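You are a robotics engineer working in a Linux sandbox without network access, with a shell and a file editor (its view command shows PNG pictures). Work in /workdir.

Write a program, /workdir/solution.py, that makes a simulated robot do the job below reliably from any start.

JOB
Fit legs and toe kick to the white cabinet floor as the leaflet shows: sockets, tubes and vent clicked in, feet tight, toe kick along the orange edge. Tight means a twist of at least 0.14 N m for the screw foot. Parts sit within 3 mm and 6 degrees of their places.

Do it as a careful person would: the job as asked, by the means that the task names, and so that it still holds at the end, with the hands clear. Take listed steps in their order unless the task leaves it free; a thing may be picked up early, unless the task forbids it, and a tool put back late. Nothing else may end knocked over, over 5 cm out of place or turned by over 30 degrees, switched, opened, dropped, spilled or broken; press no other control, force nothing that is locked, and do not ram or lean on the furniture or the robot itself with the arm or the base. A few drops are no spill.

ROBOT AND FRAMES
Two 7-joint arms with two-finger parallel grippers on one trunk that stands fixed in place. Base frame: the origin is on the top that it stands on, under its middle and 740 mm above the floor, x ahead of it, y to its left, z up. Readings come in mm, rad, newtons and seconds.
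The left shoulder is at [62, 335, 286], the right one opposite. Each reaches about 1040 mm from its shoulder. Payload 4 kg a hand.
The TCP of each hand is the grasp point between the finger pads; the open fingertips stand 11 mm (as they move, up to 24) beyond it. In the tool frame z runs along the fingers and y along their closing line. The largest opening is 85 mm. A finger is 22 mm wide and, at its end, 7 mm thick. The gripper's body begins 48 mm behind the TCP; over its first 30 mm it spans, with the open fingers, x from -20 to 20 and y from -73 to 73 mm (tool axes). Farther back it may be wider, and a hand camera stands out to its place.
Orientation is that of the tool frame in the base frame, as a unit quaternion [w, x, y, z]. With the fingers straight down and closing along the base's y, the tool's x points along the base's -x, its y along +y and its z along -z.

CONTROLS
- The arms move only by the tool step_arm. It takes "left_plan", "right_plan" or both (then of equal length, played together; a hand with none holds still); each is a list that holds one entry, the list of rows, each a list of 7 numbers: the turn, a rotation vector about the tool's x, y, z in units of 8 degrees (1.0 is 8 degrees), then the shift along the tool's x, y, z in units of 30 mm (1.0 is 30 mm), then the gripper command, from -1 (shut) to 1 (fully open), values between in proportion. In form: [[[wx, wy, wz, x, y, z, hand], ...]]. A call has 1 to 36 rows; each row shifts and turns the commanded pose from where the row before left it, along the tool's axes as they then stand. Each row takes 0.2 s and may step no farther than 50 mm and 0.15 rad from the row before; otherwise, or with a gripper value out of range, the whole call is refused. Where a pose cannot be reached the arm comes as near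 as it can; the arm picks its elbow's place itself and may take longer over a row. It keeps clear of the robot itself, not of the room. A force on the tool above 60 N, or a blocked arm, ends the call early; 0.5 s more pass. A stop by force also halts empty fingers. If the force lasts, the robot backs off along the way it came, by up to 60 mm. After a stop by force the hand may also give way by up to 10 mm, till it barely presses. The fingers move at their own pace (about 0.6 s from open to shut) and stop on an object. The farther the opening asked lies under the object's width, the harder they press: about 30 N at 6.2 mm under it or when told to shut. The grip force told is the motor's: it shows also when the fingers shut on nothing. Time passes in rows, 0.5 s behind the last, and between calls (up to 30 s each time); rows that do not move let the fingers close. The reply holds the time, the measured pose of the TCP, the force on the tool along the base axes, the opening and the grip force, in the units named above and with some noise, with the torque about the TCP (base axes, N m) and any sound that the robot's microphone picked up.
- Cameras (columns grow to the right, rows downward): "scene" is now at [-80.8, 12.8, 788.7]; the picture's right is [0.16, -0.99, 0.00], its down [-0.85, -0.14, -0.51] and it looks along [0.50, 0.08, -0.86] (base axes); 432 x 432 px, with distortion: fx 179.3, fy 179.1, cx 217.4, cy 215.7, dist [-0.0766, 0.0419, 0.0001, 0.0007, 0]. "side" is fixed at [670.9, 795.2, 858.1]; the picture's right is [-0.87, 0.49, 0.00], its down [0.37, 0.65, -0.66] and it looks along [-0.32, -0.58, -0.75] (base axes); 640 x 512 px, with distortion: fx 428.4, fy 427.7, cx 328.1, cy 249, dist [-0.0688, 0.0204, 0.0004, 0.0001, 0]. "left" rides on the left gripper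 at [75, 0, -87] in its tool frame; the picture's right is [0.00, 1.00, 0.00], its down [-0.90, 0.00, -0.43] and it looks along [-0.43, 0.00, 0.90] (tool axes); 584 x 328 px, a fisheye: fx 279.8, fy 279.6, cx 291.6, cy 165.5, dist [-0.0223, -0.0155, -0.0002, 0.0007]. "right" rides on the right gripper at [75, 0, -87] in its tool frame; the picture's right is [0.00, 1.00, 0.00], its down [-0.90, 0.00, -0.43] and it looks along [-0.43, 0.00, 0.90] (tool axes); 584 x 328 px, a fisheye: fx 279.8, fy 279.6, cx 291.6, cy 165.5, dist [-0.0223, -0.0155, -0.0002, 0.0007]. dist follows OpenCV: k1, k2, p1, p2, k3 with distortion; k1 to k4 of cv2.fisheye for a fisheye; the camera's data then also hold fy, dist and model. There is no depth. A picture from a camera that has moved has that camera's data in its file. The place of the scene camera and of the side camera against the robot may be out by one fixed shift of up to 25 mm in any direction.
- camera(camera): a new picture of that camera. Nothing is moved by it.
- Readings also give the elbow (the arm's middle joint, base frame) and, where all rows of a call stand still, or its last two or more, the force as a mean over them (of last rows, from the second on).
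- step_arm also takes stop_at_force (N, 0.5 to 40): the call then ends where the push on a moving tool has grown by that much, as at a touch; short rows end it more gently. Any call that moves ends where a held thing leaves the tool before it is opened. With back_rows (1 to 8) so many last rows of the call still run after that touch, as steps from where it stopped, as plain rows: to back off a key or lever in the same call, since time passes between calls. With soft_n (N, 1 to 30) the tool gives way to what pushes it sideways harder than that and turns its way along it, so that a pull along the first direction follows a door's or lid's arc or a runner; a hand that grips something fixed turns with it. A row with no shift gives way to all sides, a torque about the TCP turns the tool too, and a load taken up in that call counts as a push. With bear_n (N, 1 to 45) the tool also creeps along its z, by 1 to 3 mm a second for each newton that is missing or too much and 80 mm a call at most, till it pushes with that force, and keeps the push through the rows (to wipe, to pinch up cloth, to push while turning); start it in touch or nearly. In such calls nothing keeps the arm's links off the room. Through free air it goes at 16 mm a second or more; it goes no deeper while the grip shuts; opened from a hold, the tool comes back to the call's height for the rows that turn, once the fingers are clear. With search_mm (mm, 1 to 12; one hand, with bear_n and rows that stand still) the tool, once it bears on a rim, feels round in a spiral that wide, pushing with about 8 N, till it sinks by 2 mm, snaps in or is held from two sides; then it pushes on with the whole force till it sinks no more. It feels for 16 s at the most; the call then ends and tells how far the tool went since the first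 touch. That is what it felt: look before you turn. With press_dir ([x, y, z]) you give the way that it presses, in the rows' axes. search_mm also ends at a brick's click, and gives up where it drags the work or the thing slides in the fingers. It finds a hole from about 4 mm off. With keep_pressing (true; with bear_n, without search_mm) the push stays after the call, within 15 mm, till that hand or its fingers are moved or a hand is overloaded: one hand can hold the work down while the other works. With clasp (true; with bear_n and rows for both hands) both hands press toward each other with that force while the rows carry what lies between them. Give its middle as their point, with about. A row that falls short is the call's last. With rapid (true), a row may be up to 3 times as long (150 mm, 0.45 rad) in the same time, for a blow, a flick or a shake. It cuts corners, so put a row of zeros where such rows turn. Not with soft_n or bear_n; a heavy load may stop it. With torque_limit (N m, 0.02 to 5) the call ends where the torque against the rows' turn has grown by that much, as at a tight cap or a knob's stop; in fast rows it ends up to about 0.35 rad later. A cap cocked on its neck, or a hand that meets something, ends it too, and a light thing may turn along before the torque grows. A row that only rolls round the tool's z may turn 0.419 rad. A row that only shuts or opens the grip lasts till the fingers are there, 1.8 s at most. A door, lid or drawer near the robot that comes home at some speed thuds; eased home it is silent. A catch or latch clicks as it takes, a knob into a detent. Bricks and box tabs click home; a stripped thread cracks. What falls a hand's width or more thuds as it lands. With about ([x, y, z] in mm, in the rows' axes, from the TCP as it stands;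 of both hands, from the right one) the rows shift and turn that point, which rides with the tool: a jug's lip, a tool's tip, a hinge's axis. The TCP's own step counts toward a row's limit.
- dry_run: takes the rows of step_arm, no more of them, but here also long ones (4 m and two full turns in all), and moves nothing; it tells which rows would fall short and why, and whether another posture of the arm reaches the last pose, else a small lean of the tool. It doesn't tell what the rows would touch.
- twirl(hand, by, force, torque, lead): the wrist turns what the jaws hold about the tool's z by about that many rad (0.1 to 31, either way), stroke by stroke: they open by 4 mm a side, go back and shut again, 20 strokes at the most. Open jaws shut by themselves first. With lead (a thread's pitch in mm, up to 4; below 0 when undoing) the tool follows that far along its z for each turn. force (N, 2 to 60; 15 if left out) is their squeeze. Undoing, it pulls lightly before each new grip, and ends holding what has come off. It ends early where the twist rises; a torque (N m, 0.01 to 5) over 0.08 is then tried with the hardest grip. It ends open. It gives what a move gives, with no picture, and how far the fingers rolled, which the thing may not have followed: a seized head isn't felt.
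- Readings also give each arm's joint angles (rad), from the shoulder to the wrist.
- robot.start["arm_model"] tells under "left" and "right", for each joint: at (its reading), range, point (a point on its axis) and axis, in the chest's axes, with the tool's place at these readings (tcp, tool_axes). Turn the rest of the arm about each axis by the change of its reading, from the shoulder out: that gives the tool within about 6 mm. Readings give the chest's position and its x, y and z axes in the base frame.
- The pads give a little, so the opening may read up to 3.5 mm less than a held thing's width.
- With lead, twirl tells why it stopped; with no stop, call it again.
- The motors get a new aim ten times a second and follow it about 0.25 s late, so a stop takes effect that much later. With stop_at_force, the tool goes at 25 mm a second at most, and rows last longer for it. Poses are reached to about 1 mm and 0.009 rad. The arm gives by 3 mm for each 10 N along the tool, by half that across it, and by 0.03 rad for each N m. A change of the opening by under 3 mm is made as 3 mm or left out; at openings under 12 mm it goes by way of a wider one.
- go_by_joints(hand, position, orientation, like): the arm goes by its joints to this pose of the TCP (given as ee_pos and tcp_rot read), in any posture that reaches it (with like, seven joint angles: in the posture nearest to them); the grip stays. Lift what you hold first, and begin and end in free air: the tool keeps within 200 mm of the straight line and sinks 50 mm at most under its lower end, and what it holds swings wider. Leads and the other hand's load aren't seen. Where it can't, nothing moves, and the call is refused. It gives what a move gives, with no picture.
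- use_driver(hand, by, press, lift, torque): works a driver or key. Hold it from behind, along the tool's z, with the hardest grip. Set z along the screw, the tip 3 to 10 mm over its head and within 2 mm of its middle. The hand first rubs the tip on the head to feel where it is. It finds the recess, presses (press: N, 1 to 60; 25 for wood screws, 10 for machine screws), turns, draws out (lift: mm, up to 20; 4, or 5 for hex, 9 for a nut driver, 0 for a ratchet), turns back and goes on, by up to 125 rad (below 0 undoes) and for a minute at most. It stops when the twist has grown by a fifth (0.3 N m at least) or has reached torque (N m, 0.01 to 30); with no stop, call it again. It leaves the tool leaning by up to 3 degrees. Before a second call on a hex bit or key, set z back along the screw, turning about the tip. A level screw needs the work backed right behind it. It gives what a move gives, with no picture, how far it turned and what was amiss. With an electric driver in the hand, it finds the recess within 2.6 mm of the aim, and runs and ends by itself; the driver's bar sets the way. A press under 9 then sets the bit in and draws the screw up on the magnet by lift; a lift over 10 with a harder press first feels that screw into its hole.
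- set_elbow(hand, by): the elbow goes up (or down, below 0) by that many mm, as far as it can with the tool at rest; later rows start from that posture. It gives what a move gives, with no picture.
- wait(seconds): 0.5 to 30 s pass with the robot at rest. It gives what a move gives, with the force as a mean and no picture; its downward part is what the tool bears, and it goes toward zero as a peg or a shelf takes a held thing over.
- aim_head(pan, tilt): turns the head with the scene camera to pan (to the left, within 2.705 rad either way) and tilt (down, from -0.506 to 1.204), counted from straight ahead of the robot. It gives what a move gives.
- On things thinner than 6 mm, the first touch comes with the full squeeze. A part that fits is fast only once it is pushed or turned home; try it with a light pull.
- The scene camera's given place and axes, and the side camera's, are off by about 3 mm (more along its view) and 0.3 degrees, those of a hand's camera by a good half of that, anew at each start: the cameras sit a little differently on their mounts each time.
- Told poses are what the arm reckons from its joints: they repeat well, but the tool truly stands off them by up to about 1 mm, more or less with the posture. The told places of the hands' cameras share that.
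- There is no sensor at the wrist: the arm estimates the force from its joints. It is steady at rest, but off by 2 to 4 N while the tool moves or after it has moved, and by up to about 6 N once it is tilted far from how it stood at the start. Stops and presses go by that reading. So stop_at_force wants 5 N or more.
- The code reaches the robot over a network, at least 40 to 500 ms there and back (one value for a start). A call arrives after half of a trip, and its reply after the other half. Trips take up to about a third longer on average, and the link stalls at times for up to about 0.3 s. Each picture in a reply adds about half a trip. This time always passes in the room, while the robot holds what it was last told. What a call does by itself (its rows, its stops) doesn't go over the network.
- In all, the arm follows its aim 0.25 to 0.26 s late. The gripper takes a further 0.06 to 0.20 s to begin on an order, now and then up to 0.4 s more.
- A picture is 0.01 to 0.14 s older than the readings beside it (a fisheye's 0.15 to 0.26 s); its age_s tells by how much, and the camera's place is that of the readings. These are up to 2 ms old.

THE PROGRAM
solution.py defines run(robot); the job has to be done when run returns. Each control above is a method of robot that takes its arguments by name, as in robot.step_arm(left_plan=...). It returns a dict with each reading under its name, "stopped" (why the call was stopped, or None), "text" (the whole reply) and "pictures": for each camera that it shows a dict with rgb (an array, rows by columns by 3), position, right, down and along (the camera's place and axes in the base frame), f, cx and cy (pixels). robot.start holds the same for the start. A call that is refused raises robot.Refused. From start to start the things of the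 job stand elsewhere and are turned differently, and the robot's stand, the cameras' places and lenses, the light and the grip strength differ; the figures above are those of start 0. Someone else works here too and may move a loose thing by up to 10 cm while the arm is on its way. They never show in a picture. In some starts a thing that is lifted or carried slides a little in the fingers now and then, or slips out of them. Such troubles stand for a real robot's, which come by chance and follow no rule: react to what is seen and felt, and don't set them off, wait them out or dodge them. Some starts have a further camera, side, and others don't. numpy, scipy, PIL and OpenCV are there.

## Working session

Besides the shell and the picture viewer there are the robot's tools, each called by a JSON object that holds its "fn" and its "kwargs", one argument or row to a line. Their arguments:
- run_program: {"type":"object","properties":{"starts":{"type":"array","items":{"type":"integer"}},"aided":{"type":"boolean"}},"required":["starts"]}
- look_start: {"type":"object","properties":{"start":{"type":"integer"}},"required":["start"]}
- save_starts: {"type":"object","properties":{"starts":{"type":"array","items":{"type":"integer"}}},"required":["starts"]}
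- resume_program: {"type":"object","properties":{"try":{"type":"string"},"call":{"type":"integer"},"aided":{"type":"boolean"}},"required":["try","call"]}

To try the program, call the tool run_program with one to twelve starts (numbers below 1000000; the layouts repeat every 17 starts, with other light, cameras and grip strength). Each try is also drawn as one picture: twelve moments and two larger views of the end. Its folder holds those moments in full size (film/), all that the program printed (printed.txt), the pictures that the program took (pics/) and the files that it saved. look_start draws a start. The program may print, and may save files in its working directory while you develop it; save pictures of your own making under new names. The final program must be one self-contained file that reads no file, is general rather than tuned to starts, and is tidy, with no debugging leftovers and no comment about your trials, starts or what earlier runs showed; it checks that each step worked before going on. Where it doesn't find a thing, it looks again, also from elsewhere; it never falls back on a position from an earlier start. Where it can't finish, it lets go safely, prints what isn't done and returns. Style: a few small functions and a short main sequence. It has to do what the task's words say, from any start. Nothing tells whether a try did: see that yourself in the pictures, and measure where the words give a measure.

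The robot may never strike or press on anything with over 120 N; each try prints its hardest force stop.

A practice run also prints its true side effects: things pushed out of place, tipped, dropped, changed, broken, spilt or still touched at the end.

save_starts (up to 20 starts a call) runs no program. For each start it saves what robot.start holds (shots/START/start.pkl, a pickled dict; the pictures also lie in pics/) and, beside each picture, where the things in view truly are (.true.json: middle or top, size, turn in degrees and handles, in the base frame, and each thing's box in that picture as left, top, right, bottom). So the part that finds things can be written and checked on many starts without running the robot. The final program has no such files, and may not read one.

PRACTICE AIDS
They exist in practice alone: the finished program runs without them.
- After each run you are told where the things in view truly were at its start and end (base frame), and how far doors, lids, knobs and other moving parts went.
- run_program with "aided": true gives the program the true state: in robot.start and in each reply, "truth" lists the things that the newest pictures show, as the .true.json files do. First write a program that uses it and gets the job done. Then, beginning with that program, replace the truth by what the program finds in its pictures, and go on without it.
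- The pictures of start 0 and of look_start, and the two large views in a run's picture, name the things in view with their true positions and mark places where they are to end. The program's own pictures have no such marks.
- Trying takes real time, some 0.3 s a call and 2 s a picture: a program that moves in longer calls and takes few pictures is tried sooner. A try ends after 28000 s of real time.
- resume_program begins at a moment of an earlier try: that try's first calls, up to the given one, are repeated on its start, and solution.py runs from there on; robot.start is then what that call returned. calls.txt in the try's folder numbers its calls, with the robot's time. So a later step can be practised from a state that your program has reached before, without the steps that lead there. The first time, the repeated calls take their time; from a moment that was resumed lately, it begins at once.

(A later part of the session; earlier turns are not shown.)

```bash
cd /workdir; wc -l src/*; cat mk.sh sm.sh lg.sh ed.py; cat src/a_geom.py src/b_parts.py
```

```text
  174 src/a_geom.py
  111 src/b_parts.py
  249 src/c_arm.py
  265 src/d_vision.py
  158 src/e_find.py
   89 src/f_plan.py
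  201 src/g_place.py
  434 src/h_job.py
   36 src/x_exp.py
   34 src/x_full.py
   74 src/x_log.py
   32 src/x_survey.py
 1857 total
#!/bin/bash
# mk.sh [state file]: dev build
cd /workdir; cat src/[a-h]_*.py src/x_log.py > solution.py
if [ -n "$1" ]; then echo "BLOB='$(base64 -w0 $1)'" >> solution.py; else echo "BLOB=None" >> solution.py; fi
cat src/x_exp.py >> solution.py; python3 -m py_compile solution.py
#!/bin/bash
# sm.sh RUN : troubles and seatings
for d in /workdir/runs/$1*; do echo "== ${d##*/}"; awk '{ if ($1 ~ /^[0-9]+$/) n=$1 } /gap (snap|slip|screw)/{ if ($0 !~ /clicks 0/ || $3!="snap_in") {printf "%s%s ", substr($3,1,2), $4; next} } /TROUBLE|Error|DRAG|measured|PRINT (Not|All)/{ s=$0; sub(/^ *(\. gap|\.|!! TROUBLE)/,"",s); if (s!=last) printf "\n%d:%s\n", n, substr(s,1,190); last=s } /sear=/{printf "[srch %d] ", n} /chamfer_ev/{printf "ev%s ", $3}' $d/log.txt | grep -v '^$'; echo; done
#!/bin/bash
# lg.sh run from to : compact log
awk -v a=$2 -v b=$3 '{ if ($1 ~ /^[0-9]+$/) n=$1; if (n>=a && n<=b) print }' /workdir/runs/$1*/log.txt | grep -v " cam \| state " | cut -c1-${4:-200}
def sub(p,*pairs):
    s=open(p).read()
    for a,b in pairs:
        assert a in s,(p,a)
        s=s.replace(a,b)
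    open(p,'w').write(s)
def cut(p,a,b,new):
    s=open(p).read(); i=s.index(a); k=s.index(b,i) if b else len(s)
    open(p,'w').write(s[:i]+new+s[k:])
"""Fit sockets, clips, tubes, feet, toe kick and vent to the cabinet floor.

Lengths are in mm, poses are 4x4 matrices in the base frame, and angles given to frame() are in degrees.
"""
from collections import namedtuple
from contextlib import suppress
from copy import copy
from dataclasses import dataclass, field
from functools import cached_property, lru_cache
from itertools import product

import cv2
import numpy as np
from numpy.linalg import inv, norm
from scipy.spatial.transform import Rotation

HANDS = ("left", "right")


class Trouble(Exception):
    """A step did not work out, and may be tried again."""


class Defeat(Exception):
    """The job cannot be finished."""


# ---------------------------------------------------------------- frames

def frame(x=0.0, y=0.0, z=0.0, yaw=0.0, pitch=0.0, roll=0.0):
    pose = np.eye(4)
    pose[:3, :3] = Rotation.from_euler("ZYX", [yaw, pitch, roll], degrees=True).as_matrix()
    pose[:3, 3] = x, y, z
    return pose


def apply(pose, points):
    """Carry points (n, 3) by one pose or by a stack of poses."""
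    return points @ pose[..., :3, :3].swapaxes(-1, -2) + pose[..., None, :3, 3]


def shifted(pose, x=0.0, y=0.0, z=0.0):
    moved = pose.copy()
    moved[..., :3, 3] += x, y, z
    return moved


def turn_of(pose):
    return Rotation.from_matrix(pose[..., :3, :3]).as_rotvec()


def unit(vectors):
    return vectors / np.maximum(norm(vectors, axis=-1, keepdims=True), 1e-9)


def lattice(*axes):
    return np.stack(np.meshgrid(*axes, indexing="ij"), -1)


# ---------------------------------------------------------------- solids

HOLLOW, DARK, LIGHT, METAL, WHITE, ROBOT = range(1, 7)


class Box(namedtuple("Box", "low high shade")):
    def edges(self, spacing, eye=None):
        """Points along the edges, and the edges' directions."""
        points, ways = [], []
        for axis in range(3):
            ticks = [[a, b] for a, b in zip(self.low, self.high)]
            count = int(np.ceil((self.high[axis] - self.low[axis]) / spacing))
            ticks[axis] = np.linspace(*ticks[axis], 2 * count + 1)[1::2]
            points.append(lattice(*ticks).reshape(-1, 3))
            ways.append(np.tile(np.eye(3)[axis], (4 * count, 1)))
        return np.vstack(points), np.vstack(ways)

    def skin(self, spacing):
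        ticks = [np.linspace(a, b, int(np.ceil((b - a) / spacing)) + 1) for a, b in zip(self.low, self.high)]
        points = lattice(*ticks).reshape(-1, 3)
        return points[((points == self.low) | (points == self.high)).any(1)]

    def moved(self, pose):
        """The box at a pose that keeps its faces square to the axes."""
        return Box(*np.sort(apply(pose, np.array([self.low, self.high])), axis=0), self.shade)

    def entry(self, eye, rays):
        """How far each ray goes before it meets the box."""
        a, b = (self.low - eye) / rays, (self.high - eye) / rays
        near, far = np.minimum(a, b).max(-1), np.maximum(a, b).min(-1)
        return np.where((near < far) & (far > 0), near, np.inf)


class Round(namedtuple("Round", "radius bore low high shade x y", defaults=(0.0, 0.0))):
    """A cylinder along z; hollow if the radius of its bore is above zero."""

    def edges(self, spacing, eye=None):
        """Points along the rims and the two outlines seen from the eye, and their directions."""
        points, ways = [], []
        for radius, z in product({self.radius, self.bore} - {0}, (self.low, self.high)):
            angles = np.linspace(0, 2 * np.pi, max(12, int(2 * np.pi * radius / spacing)), endpoint=False)
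            points.append(np.c_[radius * np.cos(angles), radius * np.sin(angles), 0 * angles + z])
            ways.append(np.c_[-np.sin(angles), np.cos(angles), 0 * angles])
        if eye is not None:
            x, y = eye[0] - self.x, eye[1] - self.y
            half = np.arccos(min(1.0, self.radius / (np.hypot(x, y) + 1e-9)))
            heights = np.arange(self.low + spacing / 2, self.high, spacing)
            for angle in np.arctan2(y, x) + np.array([-half, half]):
                points.append(lattice([self.radius * np.cos(angle)], [self.radius * np.sin(angle)], heights)[0, 0])
                ways.append(np.tile([0.0, 0.0, 1.0], (len(heights), 1)))
        return np.vstack(points) + [self.x, self.y, 0], np.vstack(ways)

    def skin(self, spacing):
        angles = np.linspace(0, 2 * np.pi, 4 * int(np.ceil(1.6 * self.radius / spacing)), endpoint=False)
        heights = np.linspace(self.low, self.high, int(np.ceil((self.high - self.low) / spacing)) + 1)
        angles, heights = lattice(angles, heights).reshape(-1, 2).T
        return np.c_[self.x + self.radius * np.cos(angles), self.y + self.radius * np.sin(angles), heights]

    def moved(self, pose):
        """The cylinder at a pose that keeps it upright."""
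        x, y, z = apply(pose, np.array([[self.x, self.y, 0]]))[0]
        return self._replace(low=self.low + z, high=self.high + z, x=x, y=y)

    def entry(self, eye, rays):
        """How far each ray goes before it meets the cylinder."""
        offset, flat = eye[:2] - (self.x, self.y), rays[..., :2]
        square = (flat ** 2).sum(-1)
        middle = -(flat @ offset) / square
        miss = offset @ offset - middle ** 2 * square
        outer, inner = (np.sqrt(np.maximum(r * r - miss, 0) / square) for r in (self.radius, self.bore))
        a, b = (self.low - eye[2]) / rays[..., 2], (self.high - eye[2]) / rays[..., 2]
        near, far = np.maximum(np.minimum(a, b), middle - outer), np.minimum(np.maximum(a, b), middle + outer)
        near = np.where(abs(near - middle) < inner, middle + inner, near)
        return np.where((near < far) & (far > 0), near, np.inf)


def box(xs, ys, zs, shade):
    return Box(*np.sort(np.array([xs, ys, zs], float)).T, shade)


# ---------------------------------------------------------------- the gripper

def tip_reach(width):
    """How far the fingertips stand beyond the TCP at this opening."""
    return 24 - 13 * (min(width, 85) / 85) ** 2.7


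def finger_solids(width):
    tip, half = tip_reach(width), width / 2
    solids = []
    for side in (-1, 1):
        solids += [box((-11, 11), (side * half, side * (half + 7.5)), (tip - 38, tip), ROBOT),
                   box((-13, 13), (side * (half + 5), side * (half + 15)), (tip - 50, tip - 18), ROBOT),
                   box((-19, 19), (side * half, side * (half + 31)), (-50, tip - 42), ROBOT)]
    return solids


def body_solids(width):
    """The links behind the fingers, which fold in as these close, and the housing with the camera."""
    half = min(73, width / 2 + 48)
    return [box((-20, 20), (-half, half), (-100, -48), ROBOT), box((-20, 20), (-73, 73), (-100, width / 4 - 69), ROBOT),
            box((-58, 66), (-40, 40), (-125, -79), ROBOT), box((64, 101), (-28, 28), (-118, -80), ROBOT),
            box((-46, 82), (-46, 46), (-185, -125), ROBOT)]


def grown(solid, margin):
    return Box(solid.low - margin, solid.high + margin, solid.shade)


@lru_cache(None)
def gripper_points(width, margin=0.0):
    """Points on the gripper in the tool frame; the body always has some room round it."""
    fingers = [grown(solid, margin).skin(6 if i % 3 == 0 else 14) for i, solid in enumerate(finger_solids(width))]
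    return np.vstack(fingers + [grown(solid, 5 + margin).skin(24) for solid in body_solids(width)])


# ---------------------------------------------------------------- the parts

@dataclass(eq=False)
class Kind:
    """A sort of part, drawn as it stands when fitted, with z up and its lowest point at z = 0."""
    name: str
    solids: list
    leans: list                                 # (pitch, roll, whether it is unusual) of each way that it can rest
    symmetry: int = 1                           # equal looks in a full turn about z; 0 for a round part
    pinches: list = field(default_factory=list)

    @cached_property
    def points(self):
        return np.vstack([solid.skin(5) for solid in self.solids])

    @cached_property
    def middle(self):
        return (self.points.min(0) + self.points.max(0)) / 2

    @cached_property
    def rests(self):
        """Its resting poses on the plane z = 0, with its middle over the origin."""
        rests = [frame(pitch=pitch, roll=roll) @ frame(*-self.middle) for pitch, roll, _ in self.leans]
        return [shifted(rest, z=-apply(rest, self.points)[:, 2].min()) for rest in rests]

    def yaws(self, rest, step):
        """The headings that look different in this resting pose."""
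        if abs(rest[2, 2]) < 0.99:
            return np.arange(0, 360, step)
        return np.arange(0, 360 / self.symmetry, step) if self.symmetry else [0]

    @cached_property
    def grasps(self):
        """Tool poses in the part's frame, with the width and cost of each; only the part's looks tell them apart."""
        found = []
        for (origin, width, cost), tilt, side in product(self.pinches, range(-180, 180, 15), (0, 180)):
            if not self.symmetry and (side or tilt and abs(origin[2, 1]) > 0.99):
                continue
            solids = finger_solids(width + 1.5) + body_solids(width)
            for depth in (9, 6.5, 4, 1.5):
                pose = origin @ frame(yaw=side) @ frame(pitch=tilt) @ frame(z=depth - tip_reach(width))
                points = apply(inv(pose), self.points)
                if not any(((points > s.low - [1, 0, 1]) & (points < s.high + [1, 0, 1])).all(1).any() for s in solids):
                    found.append((pose, width, cost + (9 - depth) / 12))
        return tuple(map(np.array, zip(*found)))

    def cast(self, eye, rays):
        """The depth and shade that rays from the eye meet, all in the part's frame."""
        depths = np.array([solid.entry(eye, rays + 1e-9) for solid in self.solids])
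        depth = depths.min(0)
        return depth, np.where(depth < np.inf, np.array([solid.shade for solid in self.solids])[depths.argmin(0)], 0)


@dataclass(eq=False)
class Thing:
    kind: Kind
    pose: np.ndarray
    sure: bool = False      # whether it was set down here or has been looked at twice
    belief: float = 0.0     # for the vent: how much speaks for its being the way up that the pose has it
    drags: int = 0

    @property
    def middle(self):
        return apply(self.pose, self.kind.middle[None])[0]


Pinch = namedtuple("Pinch", "pose width cost")      # origin between the pads, y along their closing line; cost of its use


def pinch(z, width, cost=0.0, y=0.0, yaw=0.0, roll=0.0):
    return Pinch(frame(0, y, z, yaw) @ frame(pitch=180) @ frame(roll=roll), width, cost)


SIGNS = list(product((-1, 1), repeat=2))
LEGS = [(59.0 * x, 125.0 * y) for x, y in SIGNS]    # the cabinet floor's x runs from its orange edge to its back
PEGS = [(13.5 * x, 13.5 * y) for x, y in SIGNS]
PANEL_TOP = 18.0

PANEL = Kind("cabinet floor", [box((-113, 113), (-180, 180), (0, PANEL_TOP), WHITE)]
             + [Round(3.7, 0, 17, PANEL_TOP + 0.01, HOLLOW, x + a, y + b) for x, y in LEGS for a, b in PEGS],
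             [(0, 0, 0)], 2)
PANEL_FACE = box((-113, 113), (-180, 180), (PANEL_TOP, PANEL_TOP), WHITE).skin(30)
SOCKET = Kind("socket", [Round(24.9, 0, 11, 19.5, DARK), Round(21.2, 17.3, 19.5, 37, DARK),
                         Round(17.3, 0, 19.5, 36.9, HOLLOW)] + [Round(3.1, 0, 0, 11, DARK, *peg) for peg in PEGS],
              [(0, 0, 0), (102, 0, 1), (53, 0, 1), (180, 0, 1)], 0, [pinch(30, 42), pinch(15.5, 49, 2)])
CLIP = Kind("clip", [Round(29.3, 25, 0, 13.8, LIGHT), box((28.6, 31.4), (-13, 13), (0, 28), LIGHT),
                     box((31.4, 45.5), (-13, 13), (0, 3.7), LIGHT), box((45.5, 48.3), (-13, 13), (0, 22), LIGHT),
                     box((47.2, 50.4), (-13, 13), (22, 28), LIGHT)],
            [(0, 0, 0), (194, 0, 1), (84.5, 0, 1), (20, 90, 1), (20, -90, 1)], 1,
            [pinch(9, 58.5, abs(yaw) / 150, yaw=yaw) for yaw in range(-45, 46, 15)])
TUBE = Kind("tube", [Round(15.4, 0, 0, 63, DARK), Round(15.7, 11.5, 63, 75, LIGHT), Round(11.5, 0, 63, 74.9, HOLLOW)],
            [(0, 0, 0), (90, 0, 0), (180, 0, 1)], 0,
            [pinch(46, 31), pinch(58, 31, 0.3), pinch(68, 31, 0.8), pinch(30, 31, 0.5), pinch(9, 31, 1.2),
             pinch(37.5, 75, 0.5, roll=90)])
FOOT = Kind("foot", [Round(9.2, 0, 0, 32, DARK), Round(25.3, 0, 32, 42.5, DARK), Round(19.3, 0, 42.5, 43.4, LIGHT)],
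            [(0, 0, 0), (63, 0, 1), (90, 0, 1), (180, 0, 1)], 0, [pinch(37.5, 50.5), pinch(14, 18.4, 0.5)])
BOARD = Kind("toe kick", [box((-6, 6), (-175, 175), (0, 50), DARK)]
             + [box((-6, 6), (54.5 * y, 175 * y), (50, 88), DARK) for y in (-1, 1)], [(0, 0, 0)], 2,
             [pinch(38, 12, yaw=90)])
VENT = Kind("vent", [box((-6, 6), (-54.5, 54.5), (0, 38), METAL)]
            + [box((6.5 * x, 9.5 * x), (48 * y, 60.5 * y), (0, 38), METAL) for x, y in SIGNS],
            [(0, 0, 0), (90, 0, 0), (0, 90, 1), (180, 0, 1)], 2,
            [pinch(22, 12, abs(y) / 30, y, 90) for y in (-30, 0, 30)]
            + [pinch(19, 38, 0.3, y, 90, 90) for y in (-30, 0, 30)])

VENT_CORE = Kind("vent without its chamfers", VENT.solids[:1] + [
    Box(lip.low + [0, 0, 3.2], lip.high - [0, 0, 3.2], METAL) for lip in VENT.solids[1:]], [])
# The ends of lines on a lip of the vent, and whether there is an edge with (1) or without (-1) a chamfer at its foot.
CHAMFER_LINES = [((8.2, 60.5, 0.3), (7.1, 60.5, 2.2), 1), ((8.3, 55, 0), (8.3, 60, 0), 1), ((6.5, 55, 3.2), (6.5, 60, 3.2), 1),
                 ((6.5, 60.5, 0.3), (6.5, 60.5, 2.2), -1), ((6.5, 55, 0), (6.5, 60, 0), -1)]
```

```bash
cd /workdir; cat src/c_arm.py
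```

```text
# ---------------------------------------------------------------- the arms

class Arm:
    """Kinematics of one arm. Its joints turn about z, y, z, y, z, y, z when it stands straight up."""

    def __init__(self, start, hand):
        model = start["arm_model"][hand]
        chest, tool = frame(*start["chest position"]), frame(*model["tcp"])
        chest[:3, :3] = np.transpose(start["chest axes"])
        tool[:3, :3] = Rotation.from_matrix(np.transpose(model["tool_axes"])).as_matrix()
        self.hand, self.limits, self.at = hand, np.array(model["range"]), np.array(model["at"])
        self.tool, self.points = chest @ tool, apply(chest, np.array(model["point"]))
        self.axes = unit(np.array(model["axis"]) @ chest[:3, :3].T)
        self.tool, self.points, self.axes = self.forward(np.zeros(7))
        self.at = np.zeros(7)
        self.shoulder = self.points[1]

    def forward(self, angles):
        """Tool pose, joint places and joint axes for one posture or a stack of them."""
        vectors = (angles - self.at)[..., None] * self.axes
        turns = Rotation.from_rotvec(vectors.reshape(-1, 3)).as_matrix().reshape(*angles.shape, 3, 3)
        pose = np.zeros(angles.shape[:-1] + (4, 4)) + np.eye(4)
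        points, axes = [], []
        for i in range(7):
            points.append(pose[..., :3, :3] @ self.points[i] + pose[..., :3, 3])
            axes.append(pose[..., :3, :3] @ self.axes[i])
            pose[..., :3, :3] = pose[..., :3, :3] @ turns[..., i, :, :]
            pose[..., :3, 3] = points[-1] - pose[..., :3, :3] @ self.points[i]
        return pose @ self.tool, np.stack(points, -2), np.stack(axes, -2)

    def follow(self, goals, angles, rounds=6):
        """Postures near the given ones that reach the goals, and which of them are good."""
        for _ in range(rounds):
            poses, points, axes = self.forward(angles)
            error = np.c_[(goals - poses)[:, :3, 3] / 300, turn_of(goals @ inv(poses))]
            jacobian = np.concatenate([np.cross(axes, poses[:, None, :3, 3] - points) / 300, axes], -1)
            square = jacobian.swapaxes(1, 2) @ jacobian + 2e-4 * np.eye(6)
            angles = angles + np.clip(jacobian @ np.linalg.solve(square, error[..., None]), -0.4, 0.4)[..., 0]
        within = (angles > self.limits[:, 0] + 0.06) & (angles < self.limits[:, 1] - 0.06)
        return angles, within.all(1) & (abs(error).max(1) < 0.004) & (angles[:, 3] > 0.3)

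    def reach(self, goals, swivel=0.0):
        """Elbow-up postures for the goals with the third joint at about swivel, and which are good."""
        upper, fore = norm(self.points[3] - self.shoulder), norm(self.points[5] - self.points[3])
        wrist = goals[:, :3, 3] - norm(self.tool[:3, 3] - self.points[5]) * goals[:, :3, 2] - self.shoulder
        bend = np.arccos(np.clip(((wrist ** 2).sum(1) - upper ** 2 - fore ** 2) / (2 * upper * fore), -1, 1))
        ahead, aside = fore * np.sin(bend) * np.cos(swivel), fore * np.sin(bend) * np.sin(swivel)
        out = np.sqrt(np.maximum(wrist[:, 0] ** 2 + wrist[:, 1] ** 2 - aside ** 2, 1))
        pan = np.arctan2(wrist[:, 1], wrist[:, 0]) - np.arctan2(aside, out)
        lean = np.arctan2(out, wrist[:, 2]) - np.arctan2(ahead, upper + fore * np.cos(bend))
        signs = np.sign(self.axes[:, 1:].sum(1))
        angles = np.c_[pan, lean, swivel + 0 * pan, bend, np.zeros((len(goals), 3))]
        straight = self.forward(angles * signs)[0][:, :3, :3] @ self.tool[:3, :3].T
        rest = straight.swapaxes(1, 2) @ goals[:, :3, :3] @ self.tool[:3, :3].T
        flip = np.where(rest[:, 0, 2] < -0.3 * abs(rest[:, 1, 2]), -1, 1)
        angles[:, 4] = np.arctan2(flip * rest[:, 1, 2], flip * rest[:, 0, 2])
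        angles[:, 5] = flip * np.arccos(np.clip(rest[:, 2, 2], -1, 1))
        angles[:, 6] = np.arctan2(flip * rest[:, 2, 1], -flip * rest[:, 2, 0])
        return self.follow(goals, (angles * signs + np.pi) % (2 * np.pi) - np.pi, 4)

    def spine(self, angles):
        """Points along the middle of the links, from above the shoulder to the gripper's body."""
        poses, joints, _ = self.forward(angles)
        knots = [joints[..., 1, :], joints[..., 3, :], joints[..., 5, :], poses[..., :3, 3]]
        shares = ((0.45, 0.6, 0.8, 1.0), (0.2, 0.4, 0.6, 0.8, 1.0), (0.2, 0.4, 0.6, 0.8))
        return np.stack([a + share * (b - a) for a, b, some in zip(knots, knots[1:], shares) for share in some], -2)

    def skeleton(self, angles):
        """The spine of one posture, from the shoulder on."""
        spine = self.spine(angles)
        return np.vstack([self.shoulder, (self.shoulder + spine[0]) / 2, spine])


class Relief:
    """Heights of everything on the table, on a grid."""

    CELL, CORNER, SHAPE = 2.0, np.array([-240.0, -900.0]), (560, 900)

    def __init__(self, heights, things):
        self.heights = heights.copy()
        for thing in things:
            for solid in thing.kind.solids:
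                points = apply(thing.pose, solid.skin(8))
                cells = np.round((points[:, :2] - self.CORNER) / self.CELL).astype(np.int32)[:, ::-1]
                layer = cv2.fillConvexPoly(np.zeros_like(heights), cv2.convexHull(cells), points[:, 2].max())
                self.heights = np.maximum(self.heights, layer)
        self.heights = cv2.dilate(self.heights, np.ones((3, 3)))

    @classmethod
    def cells(cls):
        return cls.CORNER + cls.CELL * lattice(*map(np.arange, cls.SHAPE))

    def height(self, points):
        cells = np.clip(np.round((points[..., :2] - self.CORNER) / self.CELL), 0, np.array(self.SHAPE) - 1).astype(int)
        return self.heights[cells[..., 0], cells[..., 1]]

    def clearance(self, poses, points):
        """For each pose, the least height of the points above what lies under them."""
        chunks = (apply(poses[i:i + 500], points) for i in range(0, len(poses), 500))
        return np.concatenate([np.zeros(0)] + [(c[..., 2] - self.height(c)).min(-1) for c in chunks])


class Robot:
    """The robot's controls, with the newest readings kept at hand."""

    def __init__(self, controls):
        self.controls, self.reading = controls, controls.start
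        self.arms = {hand: Arm(controls.start, hand) for hand in HANDS}
        self.opening = {hand: 85.0 for hand in HANDS}
        self.clicks = 0

    def call(self, control, **arguments):
        """Run a control and return why it was stopped, or None."""
        reply = getattr(self.controls, control)(**arguments)
        self.reading = {**self.reading, **reply}
        self.clicks += any(word in str(reply.get("heard")) for word in ("snap", "click"))
        return reply["stopped"]

    def pose(self, hand):
        pose = frame(*self.reading[hand + "_ee_pos"])
        pose[:3, :3] = Rotation.from_quat(np.roll(self.reading[hand + "_tcp_rot"], -1)).as_matrix()
        return pose

    def angles(self, hand):
        return np.array(self.reading[hand + "_joint angles"])

    def skeleton(self, hand):
        return self.arms[hand].skeleton(self.angles(hand))

    def width(self, hand):
        return self.reading[hand + "_width"]

    def force(self, hand):
        return np.array(self.reading[hand + "_ft_force"])

    def rows(self, hand, steps, **options):
        plan = [[*map(float, step), self.opening[hand] / 42.5 - 1] for step in steps]
        return self.call("step_arm", **{hand + "_plan": [plan]}, **options)

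    def move(self, hand, goal, stride=25.0, **options):
        """Take the tool straight to the goal, by at most stride a row."""
        change = inv(self.pose(hand)) @ goal
        turn, shift = turn_of(change), change[:3, 3]
        count = int(np.clip(np.ceil(max(norm(shift) / stride, norm(turn) / 0.12)), 1, 36))
        shifts = Rotation.from_rotvec(np.outer(np.arange(count) / count, -turn)).apply(shift / count)
        return self.rows(hand, [(*np.degrees(turn / count) / 8, *step / 30) for step in shifts], **options)

    def reach(self, hand, goal, stride, force):
        """Move to the goal unless the tool touches something with this force on the way; returns whether it has."""
        before = self.force(hand)
        if self.move(hand, goal, stride, stop_at_force=force):
            return True
        short = norm((self.pose(hand) - goal)[:3, 3]) > 6
        if short and norm(self.force(hand) - before) < 0.6 * force:
            raise Trouble("the arm fell short")
        return short

    def nudge(self, hand, x=0.0, y=0.0, z=0.0, stride=25.0, **options):
        return self.move(hand, shifted(self.pose(hand), x, y, z), stride, **options)

    def press(self, hand, force, slide=(0, 0), **options):
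        """Bear straight down with this force for a while, sliding sideways by so much."""
        axes, count = self.pose(hand)[:3, :3], 8 + int(norm(slide) / 3)
        step = np.r_[0, 0, 0, slide @ axes[:2] / count / 30]
        return self.rows(hand, [step] * count, bear_n=force, press_dir=(-axes[2]).tolist(), **options)

    def grip(self, hand, opening):
        self.opening[hand] = float(np.clip(opening, 0, 85))
        self.rows(hand, np.zeros((2, 6)))

    def swing(self, hand, angles):
        """Go to a posture by the joints, in pieces that keep the tool near a straight line."""
        postures = np.linspace(self.angles(hand), angles, 21)
        poses = self.arms[hand].forward(postures)[0]
        places = poses[:, :3, 3]
        bow = norm(places - np.linspace(places[0], places[-1], 21), axis=1).max()
        if bow < 150 and places[:, 2].min() > min(places[0, 2], places[-1, 2]) - 30:
            quaternion = np.roll(Rotation.from_matrix(poses[-1, :3, :3]).as_quat(), 1)
            try:
                return self.call("go_by_joints", hand=hand, position=places[-1].tolist(),
                                 orientation=quaternion.tolist(), like=angles.tolist())
            except self.controls.Refused:
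                if abs(postures[-1] - postures[0]).max() < 0.5:
                    return self.move(hand, poses[-1])
        return self.swing(hand, postures[10]) or self.swing(hand, angles)


def other(hand):
    return HANDS[hand == "left"]


def link_room(arm, postures, relief, neighbour):
    """For each posture, the room that the links have to spare over the table's load and from the other arm's skeleton."""
    spine = arm.spine(postures)
    hull = spine[:, :-2, None] + 56 * np.array([[1, 0, 0], [-1, 0, 0], [0, 1, 0], [0, -1, 0], [0, 0, -1]])
    apart = norm(spine[:, :, None] - neighbour, axis=-1).min((1, 2))
    return np.minimum((hull[..., 2] - relief.height(hull)).min((1, 2)), apart - 150)


class Paths:
    """Ways for an arm between two postures on which the gripper and its load, the cloud, pass freely."""

    def __init__(self, arm, start, goal, relief, cloud, neighbour):
        self.arm, self.ends, self.relief, self.cloud, self.neighbour = arm, np.array([start, goal]), relief, cloud, neighbour
        self.room_at_ends = self.room(self.ends)

    def room(self, postures):
        return np.array([self.relief.clearance(self.arm.forward(postures)[0], self.cloud) - 20,
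                         link_room(self.arm, postures, self.relief, self.neighbour)])

    def free(self, a, b):
        """Whether the straight way is free; near an end that lacks room itself, as much may be lacking."""
        postures = np.linspace(a, b, int(abs(b - a).max() / 0.02) + 2)
        gain = [[[100]], [[40]]] * abs(postures[:, None] - self.ends).max(-1)
        return (self.room(postures) >= np.minimum((self.room_at_ends[:, None] - 1 + gain).min(-1), 0)).all()

    def exits(self, end):
        """Routes that begin at this end: none at all, and straight up."""
        goals = np.array([shifted(self.arm.forward(end)[0], z=z) for z in (50, 110, 200, 320)])
        postures, good = self.arm.follow(goals, np.tile(end, (len(goals), 1)), 10)
        return [[end]] + [[end, posture] for posture in postures[good] if self.free(end, posture)]

    def shortened(self, route):
        last = next(i for i in range(len(route) - 1, 0, -1) if i == 1 or self.free(route[0], route[i]))
        return [route[last]] + (self.shortened(route[last:]) if last < len(route) - 1 else [])

    def shortest(self):
        """The postures to go through, or None. Routes are grown at random from both ends till some meet."""
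        if self.free(*self.ends):
            return [self.ends[1]]
        trees, random = [self.exits(end) for end in self.ends], np.random.default_rng(0)
        pairs, low, high = list(product(*trees)), *(self.arm.limits + [0.1, -0.1]).T
        for spread in np.linspace(0.3, 1.2, 25):
            pairs.sort(key=lambda pair: (norm(np.diff(pair[0] + pair[1][::-1], axis=0), axis=1) + 0.4).sum())
            for ahead, behind in pairs:
                if self.free(ahead[-1], behind[-1]):
                    return self.shortened(ahead + behind[::-1])
            pairs = []
            for side in 40 * [0, 1]:
                aim = self.ends[0] + random.uniform() * (self.ends[1] - self.ends[0])
                aim = np.clip(aim + spread * random.normal(size=7) * [0.6, 0.6, 0.5, 0.5, 0.5, 0.6, 1], low, high)
                route = min(trees[side], key=lambda near: norm(near[-1] - aim))
                via = route[-1] + (aim - route[-1]) * min(1, random.uniform(0.2, 1.2) / norm(aim - route[-1]))
                if self.free(route[-1], via):
                    trees[side].append(route + [via])
                    nearest = min(trees[1 - side], key=lambda far: norm(far[-1] - via))
                    pairs += [(route + [via], far)[::1 - 2 * side] for far in (nearest, *trees[1 - side][:3])]
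        return None
```

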